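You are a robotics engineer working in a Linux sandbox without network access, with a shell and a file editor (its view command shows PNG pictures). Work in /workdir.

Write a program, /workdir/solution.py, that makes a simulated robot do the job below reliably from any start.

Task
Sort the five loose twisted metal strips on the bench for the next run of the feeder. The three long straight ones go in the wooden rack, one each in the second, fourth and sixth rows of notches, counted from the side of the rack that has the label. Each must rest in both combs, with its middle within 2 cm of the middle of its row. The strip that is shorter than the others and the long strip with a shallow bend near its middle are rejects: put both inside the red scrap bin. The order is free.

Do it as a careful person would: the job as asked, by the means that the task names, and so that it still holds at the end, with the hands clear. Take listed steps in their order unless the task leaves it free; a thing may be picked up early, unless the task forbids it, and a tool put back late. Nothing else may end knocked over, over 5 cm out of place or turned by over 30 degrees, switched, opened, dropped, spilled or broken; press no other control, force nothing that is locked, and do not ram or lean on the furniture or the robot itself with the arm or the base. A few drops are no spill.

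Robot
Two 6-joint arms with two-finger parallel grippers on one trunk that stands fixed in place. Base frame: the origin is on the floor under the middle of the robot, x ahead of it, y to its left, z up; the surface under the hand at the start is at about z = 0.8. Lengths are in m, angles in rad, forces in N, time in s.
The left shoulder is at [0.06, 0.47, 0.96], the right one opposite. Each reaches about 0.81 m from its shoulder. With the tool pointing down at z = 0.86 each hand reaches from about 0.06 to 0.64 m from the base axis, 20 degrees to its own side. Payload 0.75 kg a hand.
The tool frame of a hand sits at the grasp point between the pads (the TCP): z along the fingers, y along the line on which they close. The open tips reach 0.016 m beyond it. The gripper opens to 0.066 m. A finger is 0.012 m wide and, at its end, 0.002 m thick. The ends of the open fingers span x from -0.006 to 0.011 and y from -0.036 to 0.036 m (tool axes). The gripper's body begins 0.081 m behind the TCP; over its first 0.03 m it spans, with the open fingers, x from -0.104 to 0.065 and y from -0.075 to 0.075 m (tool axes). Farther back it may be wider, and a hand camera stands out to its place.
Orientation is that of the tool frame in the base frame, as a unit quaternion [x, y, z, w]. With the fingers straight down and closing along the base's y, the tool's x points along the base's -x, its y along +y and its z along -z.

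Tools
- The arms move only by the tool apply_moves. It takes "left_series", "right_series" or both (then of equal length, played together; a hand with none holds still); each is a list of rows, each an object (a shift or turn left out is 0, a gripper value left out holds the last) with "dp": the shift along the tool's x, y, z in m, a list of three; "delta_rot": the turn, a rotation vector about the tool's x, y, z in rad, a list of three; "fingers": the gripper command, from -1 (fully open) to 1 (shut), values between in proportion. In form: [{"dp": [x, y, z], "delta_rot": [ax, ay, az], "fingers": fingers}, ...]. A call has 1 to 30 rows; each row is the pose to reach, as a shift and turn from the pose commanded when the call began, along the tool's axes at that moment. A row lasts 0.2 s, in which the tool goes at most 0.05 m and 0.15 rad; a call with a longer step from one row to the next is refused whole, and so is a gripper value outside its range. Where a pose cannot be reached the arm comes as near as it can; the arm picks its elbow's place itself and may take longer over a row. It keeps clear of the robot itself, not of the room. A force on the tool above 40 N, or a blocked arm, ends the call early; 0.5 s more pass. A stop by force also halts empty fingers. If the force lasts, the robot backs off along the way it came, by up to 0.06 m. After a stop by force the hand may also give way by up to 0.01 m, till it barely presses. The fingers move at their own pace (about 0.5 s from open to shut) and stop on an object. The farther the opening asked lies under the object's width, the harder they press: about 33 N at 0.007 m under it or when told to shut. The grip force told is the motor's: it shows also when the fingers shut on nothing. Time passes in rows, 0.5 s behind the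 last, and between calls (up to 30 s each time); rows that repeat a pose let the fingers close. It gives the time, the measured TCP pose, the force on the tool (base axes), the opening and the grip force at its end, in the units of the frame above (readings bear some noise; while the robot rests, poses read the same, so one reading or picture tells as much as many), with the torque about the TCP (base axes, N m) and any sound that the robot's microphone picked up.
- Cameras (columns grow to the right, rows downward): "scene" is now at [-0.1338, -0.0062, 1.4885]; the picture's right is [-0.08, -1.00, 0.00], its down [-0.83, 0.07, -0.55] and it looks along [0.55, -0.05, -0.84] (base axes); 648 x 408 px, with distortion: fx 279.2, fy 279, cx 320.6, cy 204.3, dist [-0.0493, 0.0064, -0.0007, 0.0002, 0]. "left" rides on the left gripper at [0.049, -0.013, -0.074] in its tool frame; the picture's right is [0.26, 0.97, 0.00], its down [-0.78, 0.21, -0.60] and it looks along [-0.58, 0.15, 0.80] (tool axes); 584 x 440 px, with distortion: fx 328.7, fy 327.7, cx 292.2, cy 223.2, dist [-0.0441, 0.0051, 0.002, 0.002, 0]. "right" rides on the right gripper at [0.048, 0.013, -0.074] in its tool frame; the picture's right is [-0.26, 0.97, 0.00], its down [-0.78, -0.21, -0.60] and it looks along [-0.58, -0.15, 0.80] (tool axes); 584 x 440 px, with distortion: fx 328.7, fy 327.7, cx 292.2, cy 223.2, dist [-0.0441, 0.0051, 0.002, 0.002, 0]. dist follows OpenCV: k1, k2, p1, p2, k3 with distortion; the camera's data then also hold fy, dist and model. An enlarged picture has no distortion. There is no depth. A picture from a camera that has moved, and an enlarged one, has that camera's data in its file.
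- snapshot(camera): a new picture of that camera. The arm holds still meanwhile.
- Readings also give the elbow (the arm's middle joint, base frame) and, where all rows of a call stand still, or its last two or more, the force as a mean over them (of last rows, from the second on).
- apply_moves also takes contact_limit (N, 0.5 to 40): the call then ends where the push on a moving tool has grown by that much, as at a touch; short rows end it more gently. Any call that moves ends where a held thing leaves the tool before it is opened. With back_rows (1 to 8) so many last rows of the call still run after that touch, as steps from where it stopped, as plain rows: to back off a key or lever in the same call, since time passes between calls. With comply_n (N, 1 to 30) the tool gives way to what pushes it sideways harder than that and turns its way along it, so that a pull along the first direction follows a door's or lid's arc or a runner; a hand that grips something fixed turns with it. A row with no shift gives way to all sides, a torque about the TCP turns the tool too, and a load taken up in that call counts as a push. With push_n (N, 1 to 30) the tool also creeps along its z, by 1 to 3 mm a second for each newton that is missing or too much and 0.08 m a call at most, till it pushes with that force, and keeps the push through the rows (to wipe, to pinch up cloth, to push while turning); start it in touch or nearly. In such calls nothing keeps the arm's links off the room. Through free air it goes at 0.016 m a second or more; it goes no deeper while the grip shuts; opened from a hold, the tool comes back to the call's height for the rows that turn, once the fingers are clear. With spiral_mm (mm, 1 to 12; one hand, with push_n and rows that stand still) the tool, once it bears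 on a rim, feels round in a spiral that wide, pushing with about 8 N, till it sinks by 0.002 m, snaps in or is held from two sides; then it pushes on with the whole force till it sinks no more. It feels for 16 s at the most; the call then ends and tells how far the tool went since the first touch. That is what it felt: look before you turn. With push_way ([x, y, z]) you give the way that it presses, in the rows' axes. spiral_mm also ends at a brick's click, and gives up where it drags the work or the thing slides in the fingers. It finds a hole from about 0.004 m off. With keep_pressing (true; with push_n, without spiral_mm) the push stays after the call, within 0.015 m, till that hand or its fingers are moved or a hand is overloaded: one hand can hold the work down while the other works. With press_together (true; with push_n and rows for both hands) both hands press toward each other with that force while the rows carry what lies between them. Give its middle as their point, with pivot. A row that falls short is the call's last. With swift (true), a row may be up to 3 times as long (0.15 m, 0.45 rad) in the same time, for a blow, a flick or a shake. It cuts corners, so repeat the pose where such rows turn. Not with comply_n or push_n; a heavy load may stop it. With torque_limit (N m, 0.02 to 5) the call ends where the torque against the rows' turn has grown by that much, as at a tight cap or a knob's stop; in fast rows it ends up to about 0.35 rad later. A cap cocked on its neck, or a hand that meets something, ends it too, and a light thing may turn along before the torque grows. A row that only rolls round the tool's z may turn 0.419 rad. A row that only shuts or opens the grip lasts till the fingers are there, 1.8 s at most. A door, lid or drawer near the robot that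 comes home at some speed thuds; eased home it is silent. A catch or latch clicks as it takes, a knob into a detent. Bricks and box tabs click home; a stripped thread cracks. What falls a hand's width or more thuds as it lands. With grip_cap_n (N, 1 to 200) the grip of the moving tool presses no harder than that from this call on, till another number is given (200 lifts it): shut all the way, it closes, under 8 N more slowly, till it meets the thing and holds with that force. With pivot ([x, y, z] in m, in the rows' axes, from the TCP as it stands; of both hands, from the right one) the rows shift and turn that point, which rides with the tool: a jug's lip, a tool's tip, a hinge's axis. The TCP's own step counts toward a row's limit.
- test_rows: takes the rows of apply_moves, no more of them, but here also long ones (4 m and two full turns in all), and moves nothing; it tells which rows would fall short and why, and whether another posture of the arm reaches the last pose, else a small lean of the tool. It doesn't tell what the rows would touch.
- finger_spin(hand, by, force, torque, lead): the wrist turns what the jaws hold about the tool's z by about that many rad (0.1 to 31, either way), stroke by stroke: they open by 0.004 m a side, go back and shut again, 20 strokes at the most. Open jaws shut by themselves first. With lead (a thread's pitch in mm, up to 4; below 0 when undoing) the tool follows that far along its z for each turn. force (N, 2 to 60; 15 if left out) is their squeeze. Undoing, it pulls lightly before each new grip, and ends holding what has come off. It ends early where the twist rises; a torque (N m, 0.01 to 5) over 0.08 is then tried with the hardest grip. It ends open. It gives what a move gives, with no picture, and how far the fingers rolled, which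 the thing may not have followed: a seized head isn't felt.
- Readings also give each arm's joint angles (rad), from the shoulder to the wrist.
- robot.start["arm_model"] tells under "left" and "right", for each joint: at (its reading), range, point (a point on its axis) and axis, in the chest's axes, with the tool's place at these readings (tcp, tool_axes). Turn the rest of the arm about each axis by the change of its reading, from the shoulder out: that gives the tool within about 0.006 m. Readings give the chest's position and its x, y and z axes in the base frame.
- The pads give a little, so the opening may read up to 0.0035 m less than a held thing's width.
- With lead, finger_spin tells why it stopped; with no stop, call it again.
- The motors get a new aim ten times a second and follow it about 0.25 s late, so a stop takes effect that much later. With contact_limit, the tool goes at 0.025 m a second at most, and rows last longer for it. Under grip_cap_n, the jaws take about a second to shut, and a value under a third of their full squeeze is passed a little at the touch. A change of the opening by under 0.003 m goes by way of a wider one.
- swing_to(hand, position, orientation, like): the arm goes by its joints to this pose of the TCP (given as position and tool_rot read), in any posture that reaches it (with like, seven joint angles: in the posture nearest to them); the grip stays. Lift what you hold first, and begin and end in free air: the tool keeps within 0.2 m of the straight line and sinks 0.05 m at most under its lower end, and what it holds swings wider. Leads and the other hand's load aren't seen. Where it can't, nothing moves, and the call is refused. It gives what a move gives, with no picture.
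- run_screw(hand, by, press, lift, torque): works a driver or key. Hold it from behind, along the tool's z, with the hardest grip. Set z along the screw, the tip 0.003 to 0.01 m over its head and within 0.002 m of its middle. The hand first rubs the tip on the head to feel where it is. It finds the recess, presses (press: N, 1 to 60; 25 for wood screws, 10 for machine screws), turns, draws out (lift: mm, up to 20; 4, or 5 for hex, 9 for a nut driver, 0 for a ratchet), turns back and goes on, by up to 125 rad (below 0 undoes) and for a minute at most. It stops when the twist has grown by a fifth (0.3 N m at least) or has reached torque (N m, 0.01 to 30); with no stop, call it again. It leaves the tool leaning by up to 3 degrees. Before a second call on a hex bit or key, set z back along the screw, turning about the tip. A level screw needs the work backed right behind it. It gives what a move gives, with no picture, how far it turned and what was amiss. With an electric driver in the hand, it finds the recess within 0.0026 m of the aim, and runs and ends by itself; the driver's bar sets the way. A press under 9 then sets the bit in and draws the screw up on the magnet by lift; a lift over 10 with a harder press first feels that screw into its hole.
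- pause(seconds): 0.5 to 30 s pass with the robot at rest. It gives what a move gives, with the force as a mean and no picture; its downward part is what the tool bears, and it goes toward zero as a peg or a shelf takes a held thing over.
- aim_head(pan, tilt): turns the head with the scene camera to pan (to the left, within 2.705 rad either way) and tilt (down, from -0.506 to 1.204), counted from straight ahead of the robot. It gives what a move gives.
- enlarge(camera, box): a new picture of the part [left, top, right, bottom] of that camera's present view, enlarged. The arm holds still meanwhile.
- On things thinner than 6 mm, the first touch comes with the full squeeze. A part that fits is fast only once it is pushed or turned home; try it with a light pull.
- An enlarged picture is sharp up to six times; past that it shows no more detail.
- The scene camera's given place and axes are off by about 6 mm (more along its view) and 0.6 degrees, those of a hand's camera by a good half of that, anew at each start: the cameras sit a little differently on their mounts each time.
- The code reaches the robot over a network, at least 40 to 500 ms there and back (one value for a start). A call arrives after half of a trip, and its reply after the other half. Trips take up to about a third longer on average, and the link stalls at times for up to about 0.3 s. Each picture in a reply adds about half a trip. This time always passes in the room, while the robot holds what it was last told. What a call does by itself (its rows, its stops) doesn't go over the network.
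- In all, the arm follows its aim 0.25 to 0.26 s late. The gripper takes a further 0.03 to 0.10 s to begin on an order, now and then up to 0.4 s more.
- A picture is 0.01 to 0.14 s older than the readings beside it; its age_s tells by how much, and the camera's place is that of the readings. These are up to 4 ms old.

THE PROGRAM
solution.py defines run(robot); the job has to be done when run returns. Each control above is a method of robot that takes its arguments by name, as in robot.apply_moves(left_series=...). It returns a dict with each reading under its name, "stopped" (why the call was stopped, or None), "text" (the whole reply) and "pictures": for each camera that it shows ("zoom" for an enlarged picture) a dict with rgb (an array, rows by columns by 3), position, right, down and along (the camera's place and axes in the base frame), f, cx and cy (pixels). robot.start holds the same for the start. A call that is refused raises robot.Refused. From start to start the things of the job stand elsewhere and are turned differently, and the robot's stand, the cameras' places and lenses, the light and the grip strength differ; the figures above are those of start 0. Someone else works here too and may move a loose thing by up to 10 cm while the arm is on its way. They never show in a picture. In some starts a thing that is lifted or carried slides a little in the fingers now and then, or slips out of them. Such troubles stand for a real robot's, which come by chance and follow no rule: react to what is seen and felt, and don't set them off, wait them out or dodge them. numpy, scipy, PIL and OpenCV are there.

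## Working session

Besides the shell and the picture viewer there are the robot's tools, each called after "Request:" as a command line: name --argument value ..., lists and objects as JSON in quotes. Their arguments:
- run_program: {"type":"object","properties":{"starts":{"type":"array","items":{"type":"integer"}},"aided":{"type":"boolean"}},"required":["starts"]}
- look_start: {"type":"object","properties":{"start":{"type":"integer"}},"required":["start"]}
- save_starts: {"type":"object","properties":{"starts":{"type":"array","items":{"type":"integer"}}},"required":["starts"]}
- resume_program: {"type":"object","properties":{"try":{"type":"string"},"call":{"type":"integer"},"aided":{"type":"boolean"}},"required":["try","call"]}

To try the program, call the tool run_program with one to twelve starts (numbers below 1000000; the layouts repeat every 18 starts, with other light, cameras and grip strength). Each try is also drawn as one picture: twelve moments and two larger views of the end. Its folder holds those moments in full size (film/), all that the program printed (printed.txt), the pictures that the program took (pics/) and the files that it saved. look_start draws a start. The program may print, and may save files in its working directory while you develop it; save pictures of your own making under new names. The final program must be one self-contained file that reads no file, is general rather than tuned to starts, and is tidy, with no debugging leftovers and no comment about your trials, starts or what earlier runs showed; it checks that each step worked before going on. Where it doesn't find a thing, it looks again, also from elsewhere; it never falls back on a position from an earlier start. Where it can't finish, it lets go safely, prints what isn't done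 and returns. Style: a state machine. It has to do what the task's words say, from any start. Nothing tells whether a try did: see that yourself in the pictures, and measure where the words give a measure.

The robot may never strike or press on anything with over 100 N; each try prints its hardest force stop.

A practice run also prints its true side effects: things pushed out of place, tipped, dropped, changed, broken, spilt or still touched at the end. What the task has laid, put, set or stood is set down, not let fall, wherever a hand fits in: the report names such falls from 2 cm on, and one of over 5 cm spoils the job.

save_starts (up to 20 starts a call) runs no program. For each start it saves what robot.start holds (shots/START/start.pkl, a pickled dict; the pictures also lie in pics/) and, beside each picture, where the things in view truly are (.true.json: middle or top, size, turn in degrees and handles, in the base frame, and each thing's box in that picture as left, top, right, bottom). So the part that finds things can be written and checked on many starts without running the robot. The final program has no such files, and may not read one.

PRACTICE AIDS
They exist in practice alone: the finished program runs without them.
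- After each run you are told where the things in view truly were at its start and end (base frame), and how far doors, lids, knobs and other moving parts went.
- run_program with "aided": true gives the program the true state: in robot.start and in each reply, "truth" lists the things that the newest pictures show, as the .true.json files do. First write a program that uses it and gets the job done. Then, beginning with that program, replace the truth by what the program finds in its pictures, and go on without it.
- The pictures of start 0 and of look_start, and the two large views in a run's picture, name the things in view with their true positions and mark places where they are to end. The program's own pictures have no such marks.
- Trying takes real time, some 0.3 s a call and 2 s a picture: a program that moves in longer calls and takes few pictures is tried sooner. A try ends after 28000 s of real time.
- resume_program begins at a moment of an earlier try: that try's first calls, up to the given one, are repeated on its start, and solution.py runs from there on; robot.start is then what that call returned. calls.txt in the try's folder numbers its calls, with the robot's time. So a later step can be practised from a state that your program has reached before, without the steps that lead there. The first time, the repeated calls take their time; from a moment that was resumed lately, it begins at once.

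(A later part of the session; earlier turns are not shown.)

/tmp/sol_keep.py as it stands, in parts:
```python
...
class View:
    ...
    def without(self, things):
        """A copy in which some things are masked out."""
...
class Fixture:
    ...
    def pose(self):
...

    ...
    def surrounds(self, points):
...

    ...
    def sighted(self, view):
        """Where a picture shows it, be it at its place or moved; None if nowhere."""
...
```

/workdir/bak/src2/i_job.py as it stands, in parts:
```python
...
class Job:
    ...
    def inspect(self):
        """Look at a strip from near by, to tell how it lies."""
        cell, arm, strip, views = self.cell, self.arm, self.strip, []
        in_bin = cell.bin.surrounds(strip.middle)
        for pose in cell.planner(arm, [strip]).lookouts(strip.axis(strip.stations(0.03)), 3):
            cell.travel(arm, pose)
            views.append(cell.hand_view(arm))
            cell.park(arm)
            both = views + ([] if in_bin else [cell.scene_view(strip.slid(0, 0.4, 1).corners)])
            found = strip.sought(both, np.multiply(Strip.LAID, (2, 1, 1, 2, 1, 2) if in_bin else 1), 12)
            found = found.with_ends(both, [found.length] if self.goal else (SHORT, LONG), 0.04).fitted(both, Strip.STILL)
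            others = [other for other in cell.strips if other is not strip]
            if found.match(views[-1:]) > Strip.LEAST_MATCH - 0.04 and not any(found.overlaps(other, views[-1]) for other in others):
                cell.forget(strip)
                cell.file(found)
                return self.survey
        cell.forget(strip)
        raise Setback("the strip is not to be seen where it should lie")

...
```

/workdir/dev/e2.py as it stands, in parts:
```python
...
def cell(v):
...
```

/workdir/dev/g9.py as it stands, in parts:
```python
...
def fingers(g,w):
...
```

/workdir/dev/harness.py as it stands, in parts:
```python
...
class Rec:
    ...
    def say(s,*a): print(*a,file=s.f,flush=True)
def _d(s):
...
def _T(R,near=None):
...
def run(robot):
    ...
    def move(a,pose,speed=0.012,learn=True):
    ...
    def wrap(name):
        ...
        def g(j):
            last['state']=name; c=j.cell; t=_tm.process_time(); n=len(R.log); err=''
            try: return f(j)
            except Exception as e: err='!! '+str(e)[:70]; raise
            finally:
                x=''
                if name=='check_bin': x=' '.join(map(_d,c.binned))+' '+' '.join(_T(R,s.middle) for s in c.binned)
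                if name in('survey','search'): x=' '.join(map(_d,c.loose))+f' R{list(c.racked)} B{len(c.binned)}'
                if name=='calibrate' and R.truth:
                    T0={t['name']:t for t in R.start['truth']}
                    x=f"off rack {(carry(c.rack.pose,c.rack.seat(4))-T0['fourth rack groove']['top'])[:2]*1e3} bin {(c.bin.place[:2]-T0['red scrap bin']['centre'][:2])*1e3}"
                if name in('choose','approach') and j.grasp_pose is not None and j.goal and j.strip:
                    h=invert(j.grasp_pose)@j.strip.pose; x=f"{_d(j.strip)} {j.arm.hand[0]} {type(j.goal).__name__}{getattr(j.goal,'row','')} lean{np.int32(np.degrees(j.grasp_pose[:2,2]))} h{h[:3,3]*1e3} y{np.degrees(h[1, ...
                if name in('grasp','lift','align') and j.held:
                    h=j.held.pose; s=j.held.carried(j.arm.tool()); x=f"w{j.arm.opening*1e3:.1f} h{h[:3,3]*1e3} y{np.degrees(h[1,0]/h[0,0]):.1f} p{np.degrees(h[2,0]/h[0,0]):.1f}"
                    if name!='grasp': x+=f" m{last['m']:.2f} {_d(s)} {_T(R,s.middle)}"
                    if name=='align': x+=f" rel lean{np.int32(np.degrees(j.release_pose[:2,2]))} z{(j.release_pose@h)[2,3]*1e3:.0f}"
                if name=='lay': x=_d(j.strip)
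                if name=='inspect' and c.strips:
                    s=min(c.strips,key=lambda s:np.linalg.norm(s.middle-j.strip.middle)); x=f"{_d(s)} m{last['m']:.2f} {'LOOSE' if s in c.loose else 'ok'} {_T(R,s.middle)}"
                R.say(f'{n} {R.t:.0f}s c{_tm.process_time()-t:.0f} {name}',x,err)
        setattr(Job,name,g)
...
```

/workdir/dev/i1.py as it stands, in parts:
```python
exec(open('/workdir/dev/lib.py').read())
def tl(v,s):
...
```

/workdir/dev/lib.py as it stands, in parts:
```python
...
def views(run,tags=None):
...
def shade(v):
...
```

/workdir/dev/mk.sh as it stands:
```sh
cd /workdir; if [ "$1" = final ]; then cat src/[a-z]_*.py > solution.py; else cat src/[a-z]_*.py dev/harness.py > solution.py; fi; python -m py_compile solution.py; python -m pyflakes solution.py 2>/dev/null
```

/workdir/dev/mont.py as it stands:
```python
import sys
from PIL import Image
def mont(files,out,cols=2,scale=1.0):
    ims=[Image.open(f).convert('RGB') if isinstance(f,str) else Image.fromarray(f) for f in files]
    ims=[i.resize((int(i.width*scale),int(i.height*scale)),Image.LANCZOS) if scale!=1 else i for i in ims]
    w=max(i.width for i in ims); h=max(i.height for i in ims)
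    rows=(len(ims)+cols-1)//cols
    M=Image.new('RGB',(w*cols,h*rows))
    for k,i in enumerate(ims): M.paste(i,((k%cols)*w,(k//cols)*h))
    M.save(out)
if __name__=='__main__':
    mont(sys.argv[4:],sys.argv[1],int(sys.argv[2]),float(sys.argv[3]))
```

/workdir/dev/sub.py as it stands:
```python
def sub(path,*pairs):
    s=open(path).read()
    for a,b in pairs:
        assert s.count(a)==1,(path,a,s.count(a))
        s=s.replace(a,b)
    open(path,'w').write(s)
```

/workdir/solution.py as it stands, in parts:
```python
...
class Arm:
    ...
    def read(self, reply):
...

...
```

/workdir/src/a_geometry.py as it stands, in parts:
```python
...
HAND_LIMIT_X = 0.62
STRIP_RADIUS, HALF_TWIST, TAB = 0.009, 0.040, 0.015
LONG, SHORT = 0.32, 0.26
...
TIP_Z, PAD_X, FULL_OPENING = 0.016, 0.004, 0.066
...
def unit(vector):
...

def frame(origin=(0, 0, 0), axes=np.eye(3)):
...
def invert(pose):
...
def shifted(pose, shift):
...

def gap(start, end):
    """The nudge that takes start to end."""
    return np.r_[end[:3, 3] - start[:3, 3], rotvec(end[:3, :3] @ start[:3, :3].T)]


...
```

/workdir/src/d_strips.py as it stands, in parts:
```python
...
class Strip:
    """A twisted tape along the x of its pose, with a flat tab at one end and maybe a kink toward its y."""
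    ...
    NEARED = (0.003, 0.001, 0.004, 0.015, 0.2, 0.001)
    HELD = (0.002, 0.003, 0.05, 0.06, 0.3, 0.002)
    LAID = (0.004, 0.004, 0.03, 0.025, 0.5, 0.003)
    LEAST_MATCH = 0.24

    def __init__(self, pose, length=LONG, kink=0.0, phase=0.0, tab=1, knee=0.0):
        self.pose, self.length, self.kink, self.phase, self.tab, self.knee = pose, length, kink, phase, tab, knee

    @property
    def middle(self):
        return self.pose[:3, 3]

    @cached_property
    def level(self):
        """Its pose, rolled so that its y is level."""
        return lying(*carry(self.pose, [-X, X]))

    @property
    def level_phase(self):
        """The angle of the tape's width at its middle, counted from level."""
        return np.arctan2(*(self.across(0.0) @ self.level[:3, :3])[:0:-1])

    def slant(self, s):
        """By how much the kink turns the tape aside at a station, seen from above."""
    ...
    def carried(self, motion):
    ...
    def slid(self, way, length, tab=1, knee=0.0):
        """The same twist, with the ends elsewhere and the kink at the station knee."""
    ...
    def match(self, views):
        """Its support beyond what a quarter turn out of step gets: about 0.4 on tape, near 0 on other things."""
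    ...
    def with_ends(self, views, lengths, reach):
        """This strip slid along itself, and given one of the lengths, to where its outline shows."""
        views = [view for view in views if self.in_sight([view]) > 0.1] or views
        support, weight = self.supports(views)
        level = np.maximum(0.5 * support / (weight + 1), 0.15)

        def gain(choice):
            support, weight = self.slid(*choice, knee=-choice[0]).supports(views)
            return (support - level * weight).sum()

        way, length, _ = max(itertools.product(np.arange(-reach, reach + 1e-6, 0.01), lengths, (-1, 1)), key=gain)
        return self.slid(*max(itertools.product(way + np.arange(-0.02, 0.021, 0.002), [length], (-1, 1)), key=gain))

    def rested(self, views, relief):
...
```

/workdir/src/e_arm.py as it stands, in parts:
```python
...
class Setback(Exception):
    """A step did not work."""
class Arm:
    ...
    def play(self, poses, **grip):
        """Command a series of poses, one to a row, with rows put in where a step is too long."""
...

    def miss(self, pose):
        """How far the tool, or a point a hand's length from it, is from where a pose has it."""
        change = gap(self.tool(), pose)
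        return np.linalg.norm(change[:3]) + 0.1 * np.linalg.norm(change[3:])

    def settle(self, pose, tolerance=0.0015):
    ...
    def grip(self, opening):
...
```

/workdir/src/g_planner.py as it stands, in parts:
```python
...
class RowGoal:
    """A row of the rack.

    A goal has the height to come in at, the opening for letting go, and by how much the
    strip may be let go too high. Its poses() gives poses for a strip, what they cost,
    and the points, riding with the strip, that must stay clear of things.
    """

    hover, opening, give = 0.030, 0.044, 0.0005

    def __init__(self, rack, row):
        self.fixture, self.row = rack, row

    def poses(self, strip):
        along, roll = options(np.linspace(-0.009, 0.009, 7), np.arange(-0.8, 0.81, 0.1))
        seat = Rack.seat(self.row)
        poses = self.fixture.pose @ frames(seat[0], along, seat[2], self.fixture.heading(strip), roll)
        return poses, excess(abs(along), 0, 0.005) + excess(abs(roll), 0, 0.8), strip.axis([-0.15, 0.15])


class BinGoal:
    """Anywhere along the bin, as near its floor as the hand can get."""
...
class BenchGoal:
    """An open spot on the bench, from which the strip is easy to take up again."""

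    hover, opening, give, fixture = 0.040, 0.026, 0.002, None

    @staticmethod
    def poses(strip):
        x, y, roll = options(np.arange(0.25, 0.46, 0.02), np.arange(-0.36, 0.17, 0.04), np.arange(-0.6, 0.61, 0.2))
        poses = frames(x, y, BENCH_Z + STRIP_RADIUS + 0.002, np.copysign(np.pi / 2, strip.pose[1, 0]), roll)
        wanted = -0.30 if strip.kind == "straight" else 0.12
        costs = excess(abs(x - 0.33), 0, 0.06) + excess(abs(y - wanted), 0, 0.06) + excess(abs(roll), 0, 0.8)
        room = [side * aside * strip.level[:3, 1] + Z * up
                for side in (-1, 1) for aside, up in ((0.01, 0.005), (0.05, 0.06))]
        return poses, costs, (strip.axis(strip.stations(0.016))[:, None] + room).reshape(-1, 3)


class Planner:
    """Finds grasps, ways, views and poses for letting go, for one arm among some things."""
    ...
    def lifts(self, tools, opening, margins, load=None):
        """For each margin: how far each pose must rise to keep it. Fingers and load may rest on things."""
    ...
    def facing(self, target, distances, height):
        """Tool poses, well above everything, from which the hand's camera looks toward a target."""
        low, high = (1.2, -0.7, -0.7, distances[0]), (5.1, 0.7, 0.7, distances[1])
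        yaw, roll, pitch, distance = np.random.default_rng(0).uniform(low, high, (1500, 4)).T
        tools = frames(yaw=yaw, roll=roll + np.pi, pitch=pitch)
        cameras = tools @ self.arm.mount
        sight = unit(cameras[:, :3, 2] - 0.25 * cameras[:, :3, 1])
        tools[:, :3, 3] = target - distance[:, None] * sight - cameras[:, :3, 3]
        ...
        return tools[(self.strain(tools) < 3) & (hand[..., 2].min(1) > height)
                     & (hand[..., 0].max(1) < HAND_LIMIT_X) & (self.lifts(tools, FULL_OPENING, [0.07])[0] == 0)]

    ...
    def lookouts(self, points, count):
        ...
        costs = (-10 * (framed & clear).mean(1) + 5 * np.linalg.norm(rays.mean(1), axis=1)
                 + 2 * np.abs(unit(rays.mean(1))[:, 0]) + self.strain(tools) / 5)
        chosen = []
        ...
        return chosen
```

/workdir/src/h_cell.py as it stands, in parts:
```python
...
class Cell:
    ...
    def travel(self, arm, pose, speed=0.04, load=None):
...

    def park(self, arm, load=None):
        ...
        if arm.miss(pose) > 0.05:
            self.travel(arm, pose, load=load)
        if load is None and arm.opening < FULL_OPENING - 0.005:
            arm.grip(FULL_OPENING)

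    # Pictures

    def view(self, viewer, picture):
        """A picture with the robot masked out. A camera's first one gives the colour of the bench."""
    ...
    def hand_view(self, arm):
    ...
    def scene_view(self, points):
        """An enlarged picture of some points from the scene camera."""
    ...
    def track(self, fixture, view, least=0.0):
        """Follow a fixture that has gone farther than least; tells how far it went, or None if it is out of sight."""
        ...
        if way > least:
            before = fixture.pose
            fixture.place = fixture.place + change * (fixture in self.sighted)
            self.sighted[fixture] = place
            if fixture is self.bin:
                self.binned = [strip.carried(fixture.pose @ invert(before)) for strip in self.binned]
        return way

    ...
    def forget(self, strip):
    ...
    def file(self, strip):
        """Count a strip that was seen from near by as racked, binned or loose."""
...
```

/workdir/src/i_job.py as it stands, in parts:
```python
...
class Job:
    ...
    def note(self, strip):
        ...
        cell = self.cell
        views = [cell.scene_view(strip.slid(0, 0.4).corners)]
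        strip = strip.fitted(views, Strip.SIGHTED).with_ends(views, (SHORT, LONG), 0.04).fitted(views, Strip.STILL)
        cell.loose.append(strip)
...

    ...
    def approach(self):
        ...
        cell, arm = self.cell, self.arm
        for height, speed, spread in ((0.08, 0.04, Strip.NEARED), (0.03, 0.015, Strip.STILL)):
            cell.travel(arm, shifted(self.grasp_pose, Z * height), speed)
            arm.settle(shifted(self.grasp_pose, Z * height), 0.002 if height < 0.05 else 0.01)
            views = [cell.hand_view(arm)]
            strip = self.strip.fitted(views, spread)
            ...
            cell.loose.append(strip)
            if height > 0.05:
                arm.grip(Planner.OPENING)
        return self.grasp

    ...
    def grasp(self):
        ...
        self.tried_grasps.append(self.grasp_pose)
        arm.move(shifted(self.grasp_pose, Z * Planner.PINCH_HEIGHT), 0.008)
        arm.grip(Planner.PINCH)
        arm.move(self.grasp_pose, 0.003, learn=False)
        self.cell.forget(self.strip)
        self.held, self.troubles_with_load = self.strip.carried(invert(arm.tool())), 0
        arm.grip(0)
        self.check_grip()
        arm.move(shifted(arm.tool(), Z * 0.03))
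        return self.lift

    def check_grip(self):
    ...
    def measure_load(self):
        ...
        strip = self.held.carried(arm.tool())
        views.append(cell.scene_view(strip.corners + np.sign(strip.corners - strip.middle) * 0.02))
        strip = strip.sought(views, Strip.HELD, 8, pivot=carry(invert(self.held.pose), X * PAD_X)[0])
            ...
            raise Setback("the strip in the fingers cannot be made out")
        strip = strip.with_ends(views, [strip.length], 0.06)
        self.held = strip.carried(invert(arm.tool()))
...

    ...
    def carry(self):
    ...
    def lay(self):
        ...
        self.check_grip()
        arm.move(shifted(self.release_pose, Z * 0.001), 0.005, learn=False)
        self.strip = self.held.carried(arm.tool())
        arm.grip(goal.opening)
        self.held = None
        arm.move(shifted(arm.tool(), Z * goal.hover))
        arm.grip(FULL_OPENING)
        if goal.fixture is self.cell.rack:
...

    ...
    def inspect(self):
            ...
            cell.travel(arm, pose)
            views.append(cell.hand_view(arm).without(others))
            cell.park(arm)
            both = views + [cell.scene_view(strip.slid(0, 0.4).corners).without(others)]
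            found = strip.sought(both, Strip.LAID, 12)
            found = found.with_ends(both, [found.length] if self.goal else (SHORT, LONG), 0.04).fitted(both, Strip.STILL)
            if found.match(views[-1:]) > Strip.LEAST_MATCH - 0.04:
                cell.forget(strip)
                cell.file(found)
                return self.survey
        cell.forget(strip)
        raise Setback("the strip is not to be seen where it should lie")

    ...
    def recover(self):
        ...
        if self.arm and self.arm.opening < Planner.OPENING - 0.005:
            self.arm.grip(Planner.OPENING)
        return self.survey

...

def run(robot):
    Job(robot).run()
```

```bash
cd /workdir && cat > /tmp/ed.py <<'EOF'
import sys,re; sys.path.insert(0,'/workdir/dev')
from sub import sub
sub('src/d_strips.py',
('''    @cached_property
    def level(self):''','''    @property
    def level(self):'''),
('''    @cached_property
    def corners(self):
        return carry(self.pose, corners((self.length / 2, *[STRIP_RADIUS + abs(self.kink) / 2] * 2)))
''','''    @property
    def surroundings(self):
        """The corners of a box around it, with room to spare."""
        return carry(self.pose, corners((LONG / 2 + 0.035, 0.018, 0.018)))
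'''),
('''        way, length, _ = max(itertools.product(np.arange(-reach, reach + 1e-6, 0.01), lengths, (-1, 1)), key=gain)
        return self.slid(*max(itertools.product(way + np.arange(-0.02, 0.021, 0.002), [length], (-1, 1)), key=gain))
''','''        ways = np.arange(-reach, reach + 1e-6, 0.002)
        way, length, _ = max(itertools.product(ways[::5], lengths, (-1, 1)), key=gain)
        return self.slid(*max(itertools.product(ways[abs(ways - way) < 0.025], [length], (-1, 1)), key=gain))
'''))
sub('src/e_arm.py',
('''    def miss(self, pose):''','''    def land(self, pose):
        """Come down slowly to a pose at which the load may touch things, and make up for falling short."""
        self.move(pose, 0.005, learn=False)
        short = self.tool()[2, 3] - pose[2, 3]
        if short > 0.001:
            self.play([shifted(self.command, -Z * min(short, 0.004))] * 2)

    def miss(self, pose):'''))
sub('src/a_geometry.py',
('''def gap(start, end):''','''def backed(pose, way):
    """A tool pose, drawn back along its fingers."""
    return pose @ frame(-Z * way)


def gap(start, end):'''))
sub('src/g_planner.py',
('''    hover, opening, give = 0.030, 0.044, 0.0005''','''    hover, opening, give = 0.030, 0.015, 0.0005'''),
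('''    hover, opening, give, fixture = 0.040, 0.026, 0.002, None''','''    hover, opening, give, fixture = 0.040, 0.015, 0.002, None'''),
('''                     & (hand[..., 0].max(1) < HAND_LIMIT_X) & (self.lifts(tools, FULL_OPENING, [0.07])[0] == 0)]''',
'''                     & (hand[..., 0].max(1) < max(HAND_LIMIT_X, target[0] + 0.02))
                     & (self.lifts(tools, FULL_OPENING, [0.07])[0] == 0)]'''),
('+ 2 * np.abs(unit(rays.mean(1))[:, 0])','+ 4 * np.abs(unit(rays.mean(1))[:, 0])'))
sub('src/h_cell.py',
('''            self.travel(arm, pose, load=load)
''','''            self.travel(arm, pose, load=load)
            arm.lag = arm.LAG.copy()
'''),
('''    # Pictures
''','''    def withdraw(self, arm, opening):
        """Open a little and draw the fingers back along themselves, or straight up out of the bin."""
        arm.grip(opening)
        tool = arm.tool()
        arm.move(shifted(tool, Z * BinGoal.hover) if self.bin.surrounds(tool[:3, 3]) else backed(tool, 0.045))

    # Pictures
'''),
('''            before = fixture.pose
            fixture.place = fixture.place + change * (fixture in self.sighted)
            self.sighted[fixture] = place
            if fixture is self.bin:
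                self.binned = [strip.carried(fixture.pose @ invert(before)) for strip in self.binned]
''','''            before, riders = fixture.pose, [strip for strip in self.strips if fixture.surrounds(strip.middle)]
            fixture.place = fixture.place + change * (fixture in self.sighted)
            self.sighted[fixture] = place
            for strip in riders:
                strip.pose = fixture.pose @ invert(before) @ strip.pose
'''))
sub('src/i_job.py',
('cell.scene_view(strip.slid(0, 0.4).corners)]\n        strip','cell.scene_view(strip.surroundings)]\n        strip'),
('''        for height, speed, spread in ((0.08, 0.04, Strip.NEARED), (0.03, 0.015, Strip.STILL)):
            cell.travel(arm, shifted(self.grasp_pose, Z * height), speed)
            arm.settle(shifted(self.grasp_pose, Z * height), 0.002 if height < 0.05 else 0.01)
''','''        for height, speed, tolerance, spread in ((0.05, 0.04, 0.01, Strip.NEARED), (0, 0.015, 0.002, Strip.STILL)):
            stage = shifted(backed(self.grasp_pose, 0.03), Z * height)
            cell.travel(arm, stage, speed)
            arm.settle(stage, tolerance)
'''),
('''            if height > 0.05:
''','''            if height:
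'''),
('''        arm.move(shifted(self.grasp_pose, Z * Planner.PINCH_HEIGHT), 0.008)
''','''        arm.move(backed(self.grasp_pose, Planner.PINCH_HEIGHT), 0.008)
'''),
('''        self.held, self.troubles_with_load = self.strip.carried(invert(arm.tool())), 0
        arm.grip(0)
        self.check_grip()
''','''        held = self.strip.carried(invert(arm.tool()))
        arm.grip(0)
        if not (arm.holds and arm.opening > 0.0035):
            raise Setback("the fingers have no good hold of the strip")
        self.held, self.troubles_with_load = held, 0
'''),
('cell.scene_view(strip.corners + np.sign(strip.corners - strip.middle) * 0.02)','cell.scene_view(strip.surroundings)'),
('strip.with_ends(views, [strip.length], 0.06)','strip.with_ends(views, [strip.length], 0.03)'),
('''        arm.move(shifted(self.release_pose, Z * 0.001), 0.005, learn=False)
        self.strip = self.held.carried(arm.tool())
        arm.grip(goal.opening)
        self.held = None
        arm.move(shifted(arm.tool(), Z * goal.hover))
''','''        arm.land(self.release_pose)
        self.strip, self.held = self.held.carried(arm.tool()), None
        self.cell.withdraw(arm, goal.opening)
'''),
('''            both = views + [cell.scene_view(strip.slid(0, 0.4).corners).without(others)]
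''','''            cell.track(cell.rack, cell.scene_view(cell.TILES[0]))
            both = [view.without(others) for view in (*views, cell.scene_view(strip.surroundings))]
'''),
('views.append(cell.hand_view(arm).without(others))','views.append(cell.hand_view(arm))'),
('''            if found.match(views[-1:]) > Strip.LEAST_MATCH - 0.04:
                cell.forget(strip)
                cell.file(found)
                return self.survey
''','''            if found.match(both[:-1]) > Strip.LEAST_MATCH - 0.04:
                cell.forget(strip)
                cell.file(found)
                return self.survey if self.goal else self.choose
'''),
('''            self.arm.grip(Planner.OPENING)
        return self.survey''','''            self.cell.withdraw(self.arm, Planner.OPENING)
        return self.survey'''))
sub('dev/harness.py',("last['state']=name; c=j.cell;","last['state']=name; c=j.cell; r0=_rack(R);"),
("                R.say(f'{n} {R.t","                r1=_rack(R)\n                if r0 is not None and r1 is not None and np.abs(r1-r0).max()>1.5: x+=f' RACK MOVED {r1-r0}'\n                R.say(f'{n} {R.t"),
("def run(robot):","def _rack(R):\n    g=[t for t in R.truth or [] if 'fourth rack' in t['name']]\n    if g: R.rk=np.r_[np.array(g[0]['top'][:2])*1e3,g[0]['yaw']]\n    return R.__dict__.get('rk')\ndef run(robot):"),
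("if name=='lay': x=_d(j.strip)","if name=='lay': x=_d(j.strip)+' '+_T(R,j.strip.middle)"))
EOF
python /tmp/ed.py && sh dev/mk.sh; cat > dev/sm.sh <<'EOF'
# summary of traces: only what is unusual
for d in /workdir/runs/$1_start*; do echo "== $(basename $d)"; grep "!!\|MOVED\|STOP\|SOUND\|LOOSE\|track\|search\|stand_by\|let_go" $d/trace.txt | cut -c1-210 | head -${2:-12}; done
EOF
```

```text
(no output)
```

Request:
run_program --starts '[3,20,22,41,60,79]' --aided true

```text
start 3: the program ran to its end; ended at 500 s after 242 calls; force stops 0; side effects: none; picture: runs/013_start3/film.png
truly, at the start (base frame, m): twisted metal strip middle [0.46, -0.38, 0.809], turned -90.0 degrees; sixth rack groove top [0.69, -0.33, 0.824], turned -90.0 degrees; twisted metal strip middle [0.39, -0.375, 0.809], turned -90.0 degrees; fourth rack groove top [0.63, -0.33, 0.824], turned -90.0 degrees; twisted metal strip middle [0.257, -0.338, 0.809], turned -90.0 degrees; second rack groove top [0.57, -0.33, 0.824], turned -90.0 degrees; short twisted strip middle [0.31, 0.093, 0.809], turned -96.0 degrees; red scrap bin middle [0.57, 0.07, 0.862], turned 0.0 degrees; bent twisted strip middle [0.408, 0.078, 0.809], turned -98.0 degrees; second tube brush tuft middle [0.521, 0.352, 0.814], slid to -0.0 (shut 0.0, open 0.002); first tube brush tuft middle [0.529, 0.352, 0.814], slid to -0.0 (shut 0.0, open 0.002); third tube brush tuft middle [0.521, 0.352, 0.806], slid to -0.0 (shut 0.0, open 0.002); brass push rod middle [0.574, 0.5, 0.81], turned -89.0 degrees; red emergency stop middle [0.678, 0.408, 0.892], slid to 0.0 (shut 0.0, open 0.008); black lift switch middle [0.678, 0.475, 0.876], turned to 0.0 degrees (shut 0.0, open 60.0); green feed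 button middle [0.678, 0.54, 0.87], slid to -0.0 (shut 0.0, open 0.005)
truly, at the end (base frame, m): twisted metal strip middle [0.689, -0.328, 0.833], turned -90.0 degrees; sixth rack groove top [0.69, -0.33, 0.824], turned -90.0 degrees; twisted metal strip middle [0.629, -0.327, 0.833], turned -90.0 degrees; fourth rack groove top [0.63, -0.33, 0.824], turned -90.0 degrees; twisted metal strip middle [0.57, -0.327, 0.833], turned -90.0 degrees; second rack groove top [0.57, -0.33, 0.824], turned -90.0 degrees; short twisted strip middle [0.617, 0.111, 0.813], turned -90.0 degrees; red scrap bin middle [0.57, 0.07, 0.862], turned 0.0 degrees; bent twisted strip middle [0.638, 0.08, 0.812], turned -90.0 degrees; second tube brush tuft middle [0.521, 0.352, 0.814], slid to -0.0 (shut 0.0, open 0.002); first tube brush tuft middle [0.529, 0.352, 0.814], slid to -0.0 (shut 0.0, open 0.002); third tube brush tuft middle [0.521, 0.352, 0.806], slid to -0.0 (shut 0.0, open 0.002); fourth tube brush tuft middle [0.529, 0.352, 0.806], slid to -0.0 (shut 0.0, open 0.002); marker pen middle [0.34, 0.75, 0.809], turned -90.0 degrees
truly, parts that move: second tube brush tuft slides from 0 (shut) to 2 (open) mm: -0 at the start, -0 to -0 on the way, -0 at the end; first tube brush tuft slides from 0 (shut) to 2 (open) mm: -0 at the start, -0 to -0 on the way, -0 at the end; third tube brush tuft slides from 0 (shut) to 2 (open) mm: -0 at the start, -0 to -0 on the way, -0 at the end; red emergency stop slides from 0 (shut) to 8 (open) mm: 0 at the start, 0 to 0 on the way, 0 at the end; black lift switch turns from 0 (shut) to 60 (open) degrees: 0 at the start, 0 to 0 on the way, 0 at the end; green feed button slides from 0 (shut) to 5 (open) mm: -0 at the start, -0 to -0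 on the way, -0 at the end; black pusher bar slides from 0 (shut) to 68 (open) mm: 0 at the start, 0 to 0 on the way, 0 at the end; wooden strip lift slides from 0 (shut) to 50 (open) mm: -0 at the start, -0 to -0 on the way, -0 at the end
Done: three strips are racked, two are in the bin.
picks 5 time 494.5

start 20: the program ran to its end; ended at 501 s after 244 calls; force stops 0; side effects: none; picture: runs/013_start20/film.png
truly, at the start (base frame, m): twisted metal strip middle [0.447, -0.276, 0.809], turned -90.0 degrees; sixth rack groove top [0.64, -0.23, 0.824], turned -90.0 degrees; twisted metal strip middle [0.35, -0.271, 0.809], turned -90.0 degrees; fourth rack groove top [0.58, -0.23, 0.824], turned -90.0 degrees; twisted metal strip middle [0.277, -0.271, 0.809], turned -90.0 degrees; second rack groove top [0.52, -0.23, 0.824], turned -90.0 degrees; short twisted strip middle [0.241, 0.046, 0.809], turned 73.0 degrees; red scrap bin middle [0.524, 0.21, 0.862], turned -174.0 degrees; bent twisted strip middle [0.379, 0.17, 0.809], turned -90.0 degrees; wooden strip rack middle [0.565, -0.23, 0.816], turned -90.0 degrees; pliers middle [0.571, -0.483, 0.808], turned 0.0 degrees
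truly, at the end (base frame, m): twisted metal strip middle [0.643, -0.23, 0.833], turned -90.0 degrees; sixth rack groove top [0.642, -0.23, 0.824], turned -90.0 degrees; twisted metal strip middle [0.584, -0.23, 0.833], turned -90.0 degrees; fourth rack groove top [0.582, -0.23, 0.824], turned -90.0 degrees; twisted metal strip middle [0.522, -0.23, 0.833], turned -90.0 degrees; second rack groove top [0.522, -0.23, 0.824], turned -90.0 degrees; short twisted strip middle [0.57, 0.255, 0.813], turned 96.0 degrees; red scrap bin middle [0.524, 0.21, 0.862], turned -174.0 degrees; bent twisted strip middle [0.486, 0.212, 0.813], turned -86.0 degrees; second tube brush tuft middle [0.471, 0.452, 0.814], slid to -0.0 (shut 0.0, open 0.002); first tube brush tuft middle [0.479, 0.452, 0.814], slid to -0.0 (shut 0.0, open 0.002); third tube brush tuft middle [0.471, 0.452, 0.806], slid to -0.0 (shut 0.0, open 0.002); fourth tube brush tuft middle [0.479, 0.452, 0.806], slid to -0.0 (shut 0.0, open 0.002); red emergency stop middle [0.628, 0.508, 0.892], slid to 0.0 (shut 0.0, open 0.008); pliers middle [0.571, -0.483, 0.808], turned 0.0 degrees; black lift switch middle [0.628, 0.575, 0.876], turned to 0.0 degrees (shut 0.0, open 60.0)
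truly, parts that move: first tube brush tuft slides from 0 (shut) to 2 (open) mm: -0 at the start, -0 to -0 on the way, -0 at the end; third tube brush tuft slides from 0 (shut) to 2 (open) mm: -0 at the start, -0 to -0 on the way, -0 at the end; red emergency stop slides from 0 (shut) to 8 (open) mm: 0 at the start, 0 to 0 on the way, 0 at the end; black lift switch turns from 0 (shut) to 60 (open) degrees: 0 at the start, 0 to 0 on the way, 0 at the end; second tube brush tuft slides from 0 (shut) to 2 (open) mm: -0 at the start, -0 to -0 on the way, -0 at the end; black pusher bar slides from 0 (shut) to 68 (open) mm: 0 at the start, 0 to 0 on the way, 0 at the end; wooden strip lift slides from 0 (shut) to 50 (open) mm: -0 at the start, -0 to -0 on the way, -0 at the end; fourth tube brush tuft slides from 0 (shut) to 2 (open) mm: -0 at the start, -0 to -0 on the way, -0 at the end
Done: three strips are racked, two are in the bin.
picks 5 time 495.2

start 22: the program ran to its end; ended at 456 s after 228 calls; force stops 0; side effects: none; picture: runs/013_start22/film.png
truly, at the start (base frame, m): twisted metal strip middle [0.438, -0.36, 0.809], turned -90.0 degrees; sixth rack groove top [0.64, -0.33, 0.824], turned -90.0 degrees; twisted metal strip middle [0.313, -0.356, 0.809], turned -90.0 degrees; fourth rack groove top [0.58, -0.33, 0.824], turned -90.0 degrees; twisted metal strip middle [0.247, -0.345, 0.809], turned -90.0 degrees; second rack groove top [0.52, -0.33, 0.824], turned -90.0 degrees; short twisted strip middle [0.231, 0.027, 0.809], turned 92.0 degrees; red scrap bin middle [0.52, 0.07, 0.862], turned 0.0 degrees; bent twisted strip middle [0.372, -0.022, 0.809], turned 77.0 degrees; second tube brush tuft middle [0.471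, 0.352, 0.814], slid to -0.0 (shut 0.0, open 0.002); first tube brush tuft middle [0.479, 0.352, 0.814], slid to -0.0 (shut 0.0, open 0.002); third tube brush tuft middle [0.471, 0.352, 0.806], slid to -0.0 (shut 0.0, open 0.002); brass push rod middle [0.524, 0.5, 0.81], turned -89.0 degrees; red emergency stop middle [0.628, 0.408, 0.892], slid to 0.0 (shut 0.0, open 0.008); wooden strip rack middle [0.565, -0.33, 0.816], turned -90.0 degrees; black lift switch middle [0.628, 0.475, 0.876], turned to 0.0 degrees (shut 0.0, open 60.0)
truly, at the end (base frame, m): twisted metal strip middle [0.639, -0.332, 0.833], turned -90.0 degrees; sixth rack groove top [0.64, -0.33, 0.824], turned -90.0 degrees; twisted metal strip middle [0.579, -0.332, 0.833], turned -90.0 degrees; fourth rack groove top [0.58, -0.33, 0.824], turned -90.0 degrees; twisted metal strip middle [0.519, -0.334, 0.833], turned -90.0 degrees; second rack groove top [0.52, -0.33, 0.824], turned -90.0 degrees; short twisted strip middle [0.556, 0.113, 0.813], turned 88.0 degrees; red scrap bin middle [0.52, 0.07, 0.862], turned 0.0 degrees; bent twisted strip middle [0.533, 0.079, 0.813], turned 91.0 degrees; second tube brush tuft middle [0.471, 0.352, 0.814], slid to -0.0 (shut 0.0, open 0.002); first tube brush tuft middle [0.479, 0.352, 0.814], slid to -0.0 (shut 0.0, open 0.002); third tube brush tuft middle [0.471, 0.352, 0.806], slid to -0.0 (shut 0.0, open 0.002); brass push rod middle [0.524, 0.5, 0.81], turned -89.0 degrees; red emergency stop middle [0.628, 0.408, 0.892], slid to 0.0 (shut 0.0, open 0.008); black lift switch middle [0.628, 0.475, 0.876], turned to 0.0 degrees (shut 0.0, open 60.0); marker pen middle [0.29, 0.75, 0.809], turned -90.0 degrees
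truly, parts that move: second tube brush tuft slides from 0 (shut) to 2 (open) mm: -0 at the start, -0 to -0 on the way, -0 at the end; first tube brush tuft slides from 0 (shut) to 2 (open) mm: -0 at the start, -0 to -0 on the way, -0 at the end; third tube brush tuft slides from 0 (shut) to 2 (open) mm: -0 at the start, -0 to -0 on the way, -0 at the end; red emergency stop slides from 0 (shut) to 8 (open) mm: 0 at the start, 0 to 0 on the way, 0 at the end; black lift switch turns from 0 (shut) to 60 (open) degrees: 0 at the start, 0 to 0 on the way, 0 at the end; green feed button slides from 0 (shut) to 5 (open) mm: -0 at the start, -0 to -0 on the way, -0 at the end; black pusher bar slides from 0 (shut) to 68 (open) mm: 0 at the start, 0 to 0 on the way, 0 at the end; fourth tube brush tuft slides from 0 (shut) to 2 (open) mm: -0 at the start, -0 to -0 on the way, -0 at the end
Done: three strips are racked, two are in the bin.
picks 5 time 452.0

start 41: the program ran to its end; ended at 535 s after 250 calls; force stops 0; side effects: none; picture: runs/013_start41/film.png
truly, at the start (base frame, m): twisted metal strip middle [0.434, -0.388, 0.809], turned -90.0 degrees; sixth rack groove top [0.64, -0.33, 0.824], turned -90.0 degrees; twisted metal strip middle [0.358, -0.382, 0.809], turned -90.0 degrees; fourth rack groove top [0.58, -0.33, 0.824], turned -90.0 degrees; twisted metal strip middle [0.231, -0.344, 0.809], turned -90.0 degrees; second rack groove top [0.52, -0.33, 0.824], turned -90.0 degrees; short twisted strip middle [0.241, 0.054, 0.809], turned 73.0 degrees; red scrap bin middle [0.53, 0.091, 0.862], turned -179.0 degrees; bent twisted strip middle [0.353, 0.083, 0.809], turned -94.0 degrees; red emergency stop middle [0.628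, 0.408, 0.892], slid to 0.0 (shut 0.0, open 0.008); second tube brush tuft middle [0.471, 0.352, 0.814], slid to -0.0 (shut 0.0, open 0.002); first tube brush tuft middle [0.479, 0.352, 0.814], slid to -0.0 (shut 0.0, open 0.002); black lift switch middle [0.628, 0.475, 0.876], turned to 0.0 degrees (shut 0.0, open 60.0); brass push rod middle [0.524, 0.5, 0.81], turned -89.0 degrees; third tube brush tuft middle [0.471, 0.352, 0.806], slid to -0.0 (shut 0.0, open 0.002); green feed button middle [0.628, 0.54, 0.87], slid to -0.0 (shut 0.0, open 0.005)
truly, at the end (base frame, m): twisted metal strip middle [0.641, -0.331, 0.833], turned -90.0 degrees; sixth rack groove top [0.641, -0.33, 0.824], turned -90.0 degrees; twisted metal strip middle [0.581, -0.332, 0.833], turned -90.0 degrees; fourth rack groove top [0.581, -0.33, 0.824], turned -90.0 degrees; twisted metal strip middle [0.52, -0.33, 0.833], turned -90.0 degrees; second rack groove top [0.521, -0.33, 0.824], turned -90.0 degrees; short twisted strip middle [0.587, 0.148, 0.813], turned 87.0 degrees; red scrap bin middle [0.53, 0.091, 0.862], turned -179.0 degrees; bent twisted strip middle [0.574, 0.106, 0.819], turned -90.0 degrees; second tube brush tuft middle [0.471, 0.352, 0.814], slid to -0.0 (shut 0.0, open 0.002); first tube brush tuft middle [0.479, 0.352, 0.814], slid to -0.0 (shut 0.0, open 0.002); third tube brush tuft middle [0.471, 0.352, 0.806], slid to -0.0 (shut 0.0, open 0.002); fourth tube brush tuft middle [0.479, 0.352, 0.806], slid to -0.0 (shut 0.0, open 0.002); brass push rod middle [0.524, 0.5, 0.81], turned -89.0 degrees; red emergency stop middle [0.628, 0.408, 0.892], slid to 0.0 (shut 0.0, open 0.008); black lift switch middle [0.628, 0.475, 0.876], turned to 0.0 degrees (shut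 0.0, open 60.0)
truly, parts that move: red emergency stop slides from 0 (shut) to 8 (open) mm: 0 at the start, 0 to 0 on the way, 0 at the end; second tube brush tuft slides from 0 (shut) to 2 (open) mm: -0 at the start, -0 to -0 on the way, -0 at the end; first tube brush tuft slides from 0 (shut) to 2 (open) mm: -0 at the start, -0 to -0 on the way, -0 at the end; black lift switch turns from 0 (shut) to 60 (open) degrees: 0 at the start, 0 to 0 on the way, 0 at the end; third tube brush tuft slides from 0 (shut) to 2 (open) mm: -0 at the start, -0 to -0 on the way, -0 at the end; green feed button slides from 0 (shut) to 5 (open) mm: -0 at the start, -0 to -0 on the way, -0 at the end; black pusher bar slides from 0 (shut) to 68 (open) mm: 0 at the start, 0 to 0 on the way, 0 at the end; fourth tube brush tuft slides from 0 (shut) to 2 (open) mm: -0 at the start, -0 to -0 on the way, -0 at the end
Done: three strips are racked, two are in the bin.
picks 5 time 530.0

start 60: the program ran to its end; ended at 727 s after 303 calls; force stops 0; side effects: none; picture: runs/013_start60/film.png
truly, at the start (base frame, m): twisted metal strip middle [0.431, -0.325, 0.809], turned -90.0 degrees; sixth rack groove top [0.64, -0.28, 0.824], turned -90.0 degrees; twisted metal strip middle [0.328, -0.314, 0.809], turned -90.0 degrees; fourth rack groove top [0.58, -0.28, 0.824], turned -90.0 degrees; twisted metal strip middle [0.231, -0.302, 0.809], turned -90.0 degrees; second rack groove top [0.52, -0.28, 0.824], turned -90.0 degrees; short twisted strip middle [0.265, 0.236, 0.809], turned -99.0 degrees; red scrap bin middle [0.52, 0.12, 0.862], turned 0.0 degrees; bent twisted strip middle [0.379, 0.12, 0.809], turned -90.0 degrees
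truly, at the end (base frame, m): twisted metal strip middle [0.64, -0.28, 0.833], turned -90.0 degrees; sixth rack groove top [0.64, -0.28, 0.824], turned -90.0 degrees; twisted metal strip middle [0.579, -0.28, 0.833], turned -90.0 degrees; fourth rack groove top [0.58, -0.28, 0.824], turned -90.0 degrees; twisted metal strip middle [0.519, -0.279, 0.833], turned -90.0 degrees; second rack groove top [0.52, -0.28, 0.824], turned -90.0 degrees; short twisted strip middle [0.578, 0.174, 0.813], turned -87.0 degrees; red scrap bin middle [0.52, 0.12, 0.862], turned 0.0 degrees; bent twisted strip middle [0.57, 0.13, 0.821], turned -91.0 degrees; second tube brush tuft middle [0.471, 0.402, 0.814], slid to -0.0 (shut 0.0, open 0.002); first tube brush tuft middle [0.479, 0.402, 0.814], slid to -0.0 (shut 0.0, open 0.002); third tube brush tuft middle [0.471, 0.402, 0.806], slid to -0.0 (shut 0.0, open 0.002); red emergency stop middle [0.628, 0.458, 0.892], slid to 0.0 (shut 0.0, open 0.008); brass push rod middle [0.524, 0.55, 0.81], turned -89.0 degrees; black lift switch middle [0.628, 0.525, 0.876], turned to 0.0 degrees (shut 0.0, open 60.0); pliers middle [0.571, -0.533, 0.808], turned 0.0 degrees
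truly, parts that move: second tube brush tuft slides from 0 (shut) to 2 (open) mm: -0 at the start, -0 to -0 on the way, -0 at the end; first tube brush tuft slides from 0 (shut) to 2 (open) mm: -0 at the start, -0 to -0 on the way, -0 at the end; third tube brush tuft slides from 0 (shut) to 2 (open) mm: -0 at the start, -0 to -0 on the way, -0 at the end; red emergency stop slides from 0 (shut) to 8 (open) mm: 0 at the start, 0 to 0 on the way, 0 at the end; black lift switch turns from 0 (shut) to 60 (open) degrees: 0 at the start, 0 to 0 on the way, 0 at the end; black pusher bar slides from 0 (shut) to 68 (open) mm: 0 at the start, 0 to 0 on the way, 0 at the end; green feed button slides from 0 (shut) to 5 (open) mm: -0 at the start, -0 to -0 on the way, -0 at the end; fourth tube brush tuft slides from 0 (shut) to 2 (open) mm: -0 at the start, -0 to -0 on the way, -0 at the end
Not done: 1 strips are known to be in the bin, not the two rejects.
picks 5 time 726.0

start 79: the program ran to its end; ended at 491 s after 240 calls; force stops 0; side effects: none; picture: runs/013_start79/film.png
truly, at the start (base frame, m): twisted metal strip middle [0.449, -0.336, 0.809], turned -90.0 degrees; sixth rack groove top [0.69, -0.28, 0.824], turned -90.0 degrees; twisted metal strip middle [0.373, -0.327, 0.809], turned -90.0 degrees; fourth rack groove top [0.63, -0.28, 0.824], turned -90.0 degrees; twisted metal strip middle [0.278, -0.298, 0.809], turned -90.0 degrees; second rack groove top [0.57, -0.28, 0.824], turned -90.0 degrees; short twisted strip middle [0.313, 0.136, 0.809], turned 67.0 degrees; red scrap bin middle [0.57, 0.12, 0.862], turned 0.0 degrees; bent twisted strip middle [0.428, 0.144, 0.809], turned 86.0 degrees; second tube brush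 tuft middle [0.521, 0.402, 0.814], slid to -0.0 (shut 0.0, open 0.002); first tube brush tuft middle [0.529, 0.402, 0.814], slid to -0.0 (shut 0.0, open 0.002); third tube brush tuft middle [0.521, 0.402, 0.806], slid to -0.0 (shut 0.0, open 0.002)
truly, at the end (base frame, m): twisted metal strip middle [0.689, -0.275, 0.833], turned -90.0 degrees; sixth rack groove top [0.69, -0.28, 0.824], turned -90.0 degrees; twisted metal strip middle [0.63, -0.278, 0.833], turned -90.0 degrees; fourth rack groove top [0.63, -0.28, 0.824], turned -90.0 degrees; twisted metal strip middle [0.569, -0.277, 0.833], turned -90.0 degrees; second rack groove top [0.57, -0.28, 0.824], turned -90.0 degrees; short twisted strip middle [0.613, 0.161, 0.813], turned 79.0 degrees; red scrap bin middle [0.57, 0.12, 0.862], turned 0.0 degrees; bent twisted strip middle [0.609, 0.119, 0.822], turned 84.0 degrees; second tube brush tuft middle [0.521, 0.402, 0.814], slid to -0.0 (shut 0.0, open 0.002); first tube brush tuft middle [0.529, 0.402, 0.814], slid to -0.0 (shut 0.0, open 0.002); third tube brush tuft middle [0.521, 0.402, 0.806], slid to -0.0 (shut 0.0, open 0.002)
truly, parts that move: second tube brush tuft slides from 0 (shut) to 2 (open) mm: -0 at the start, -0 to -0 on the way, -0 at the end; first tube brush tuft slides from 0 (shut) to 2 (open) mm: -0 at the start, -0 to -0 on the way, -0 at the end; third tube brush tuft slides from 0 (shut) to 2 (open) mm: -0 at the start, -0 to -0 on the way, -0 at the end; black pusher bar slides from 0 (shut) to 68 (open) mm: 0 at the start, 0 to 0 on the way, 0 at the end; red emergency stop slides from 0 (shut) to 8 (open) mm: 0 at the start, 0 to 0 on the way, 0 at the end; black lift switch turns from 0 (shut) to 60 (open) degrees: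 0 at the start, 0 to 0 on the way, 0 at the end; green feed button slides from 0 (shut) to 5 (open) mm: -0 at the start, -0 to -0 on the way, -0 at the end; fourth tube brush tuft slides from 0 (shut) to 2 (open) mm: -0 at the start, -0 to -0 on the way, -0 at the end
Done: three strips are racked, two are in the bin.
picks 5 time 485.2
```

```bash
cd /workdir && cp solution.py bak/sol_013.py && sh dev/sm.sh 013; grep check_bin runs/013_*/trace.txt | cut -c9-200; cat > /tmp/v.py <<'EOF'
exec(open('/workdir/dev/lib.py').read())
V=views('013_start60',['check_bin'])
print(len(V))
cv2.imwrite('/tmp/m.png',np.hstack([shade(v) for v in V[-3:]])[...,::-1])
EOF
python /tmp/v.py
```

```text
== 013_start20
310 485s c0 lay str(523,-229,834 y90.2 p-0) Ttw(522,-230,833 y90) RACK MOVED [2. 0. 0.] 
   track Rack 0.002658328994814202
== 013_start22
== 013_start3
== 013_start41
329 530s c9 search  R[6, 4, 2] B2 
== 013_start60
327 621s c13 search  R[6, 4, 2] B1 
359 726s c21 search  R[6, 4, 2] B1 
417 726s c0 search  R[6, 4, 2] B1 
== 013_start79
_start20/trace.txt:118 198s c3 check_bin sho(571,254,813 y95.1 p0) Tsh(571,255,813 y96) 
_start20/trace.txt:171 275s c5 check_bin ben(480,212,813 y96.1 p-0) sho(570,254,813 y95.4 p0) Tbe(486,212,813 y94) Tsh(570,255,813 y96) 
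_start22/trace.txt:117 183s c3 check_bin sho(571,112,813 y89.3 p0) Tsh(573,112,813 y89) 
_start22/trace.txt:163 254s c4 check_bin ben(526,81,813 y88.2 p0) sho(555,114,813 y87.9 p0) Tbe(533,79,813 y91) Tsh(556,113,813 y88) 
_start3/trace.txt:118 198s c3 check_bin sho(624,112,813 y89.6 p0) Tsh(622,112,813 y90) 
_start3/trace.txt:168 285s c5 check_bin str(642,61,812 y89.9 p0) sho(619,91,813 y89.5 p0) Tbe(638,80,812 y90) Tsh(617,111,813 y90) 
_start41/trace.txt:121 198s c3 check_bin sho(586,149,813 y89.1 p0) Tsh(587,146,813 y89) 
_start41/trace.txt:167 282s c7 check_bin sho(568,147,813 y90.7 p0) Tsh(587,148,813 y87) 
_start60/trace.txt:122 225s c3 check_bin sho(576,179,813 y93.1 p0) Tsh(576,175,813 y93) 
_start60/trace.txt:166 310s c5 check_bin ben(568,151,813 y89.0 p0) Tbe(570,130,821 y89) 
_start79/trace.txt:124 209s c2 check_bin sho(614,169,813 y78.8 p0) Tsh(613,161,813 y79) 
_start79/trace.txt:176 292s c5 check_bin sho(620,99,813 y82.5 p0) sho(615,168,813 y78.1 p0) Tbe(609,119,822 y84) Tsh(613,161,813 y79) 
4
```

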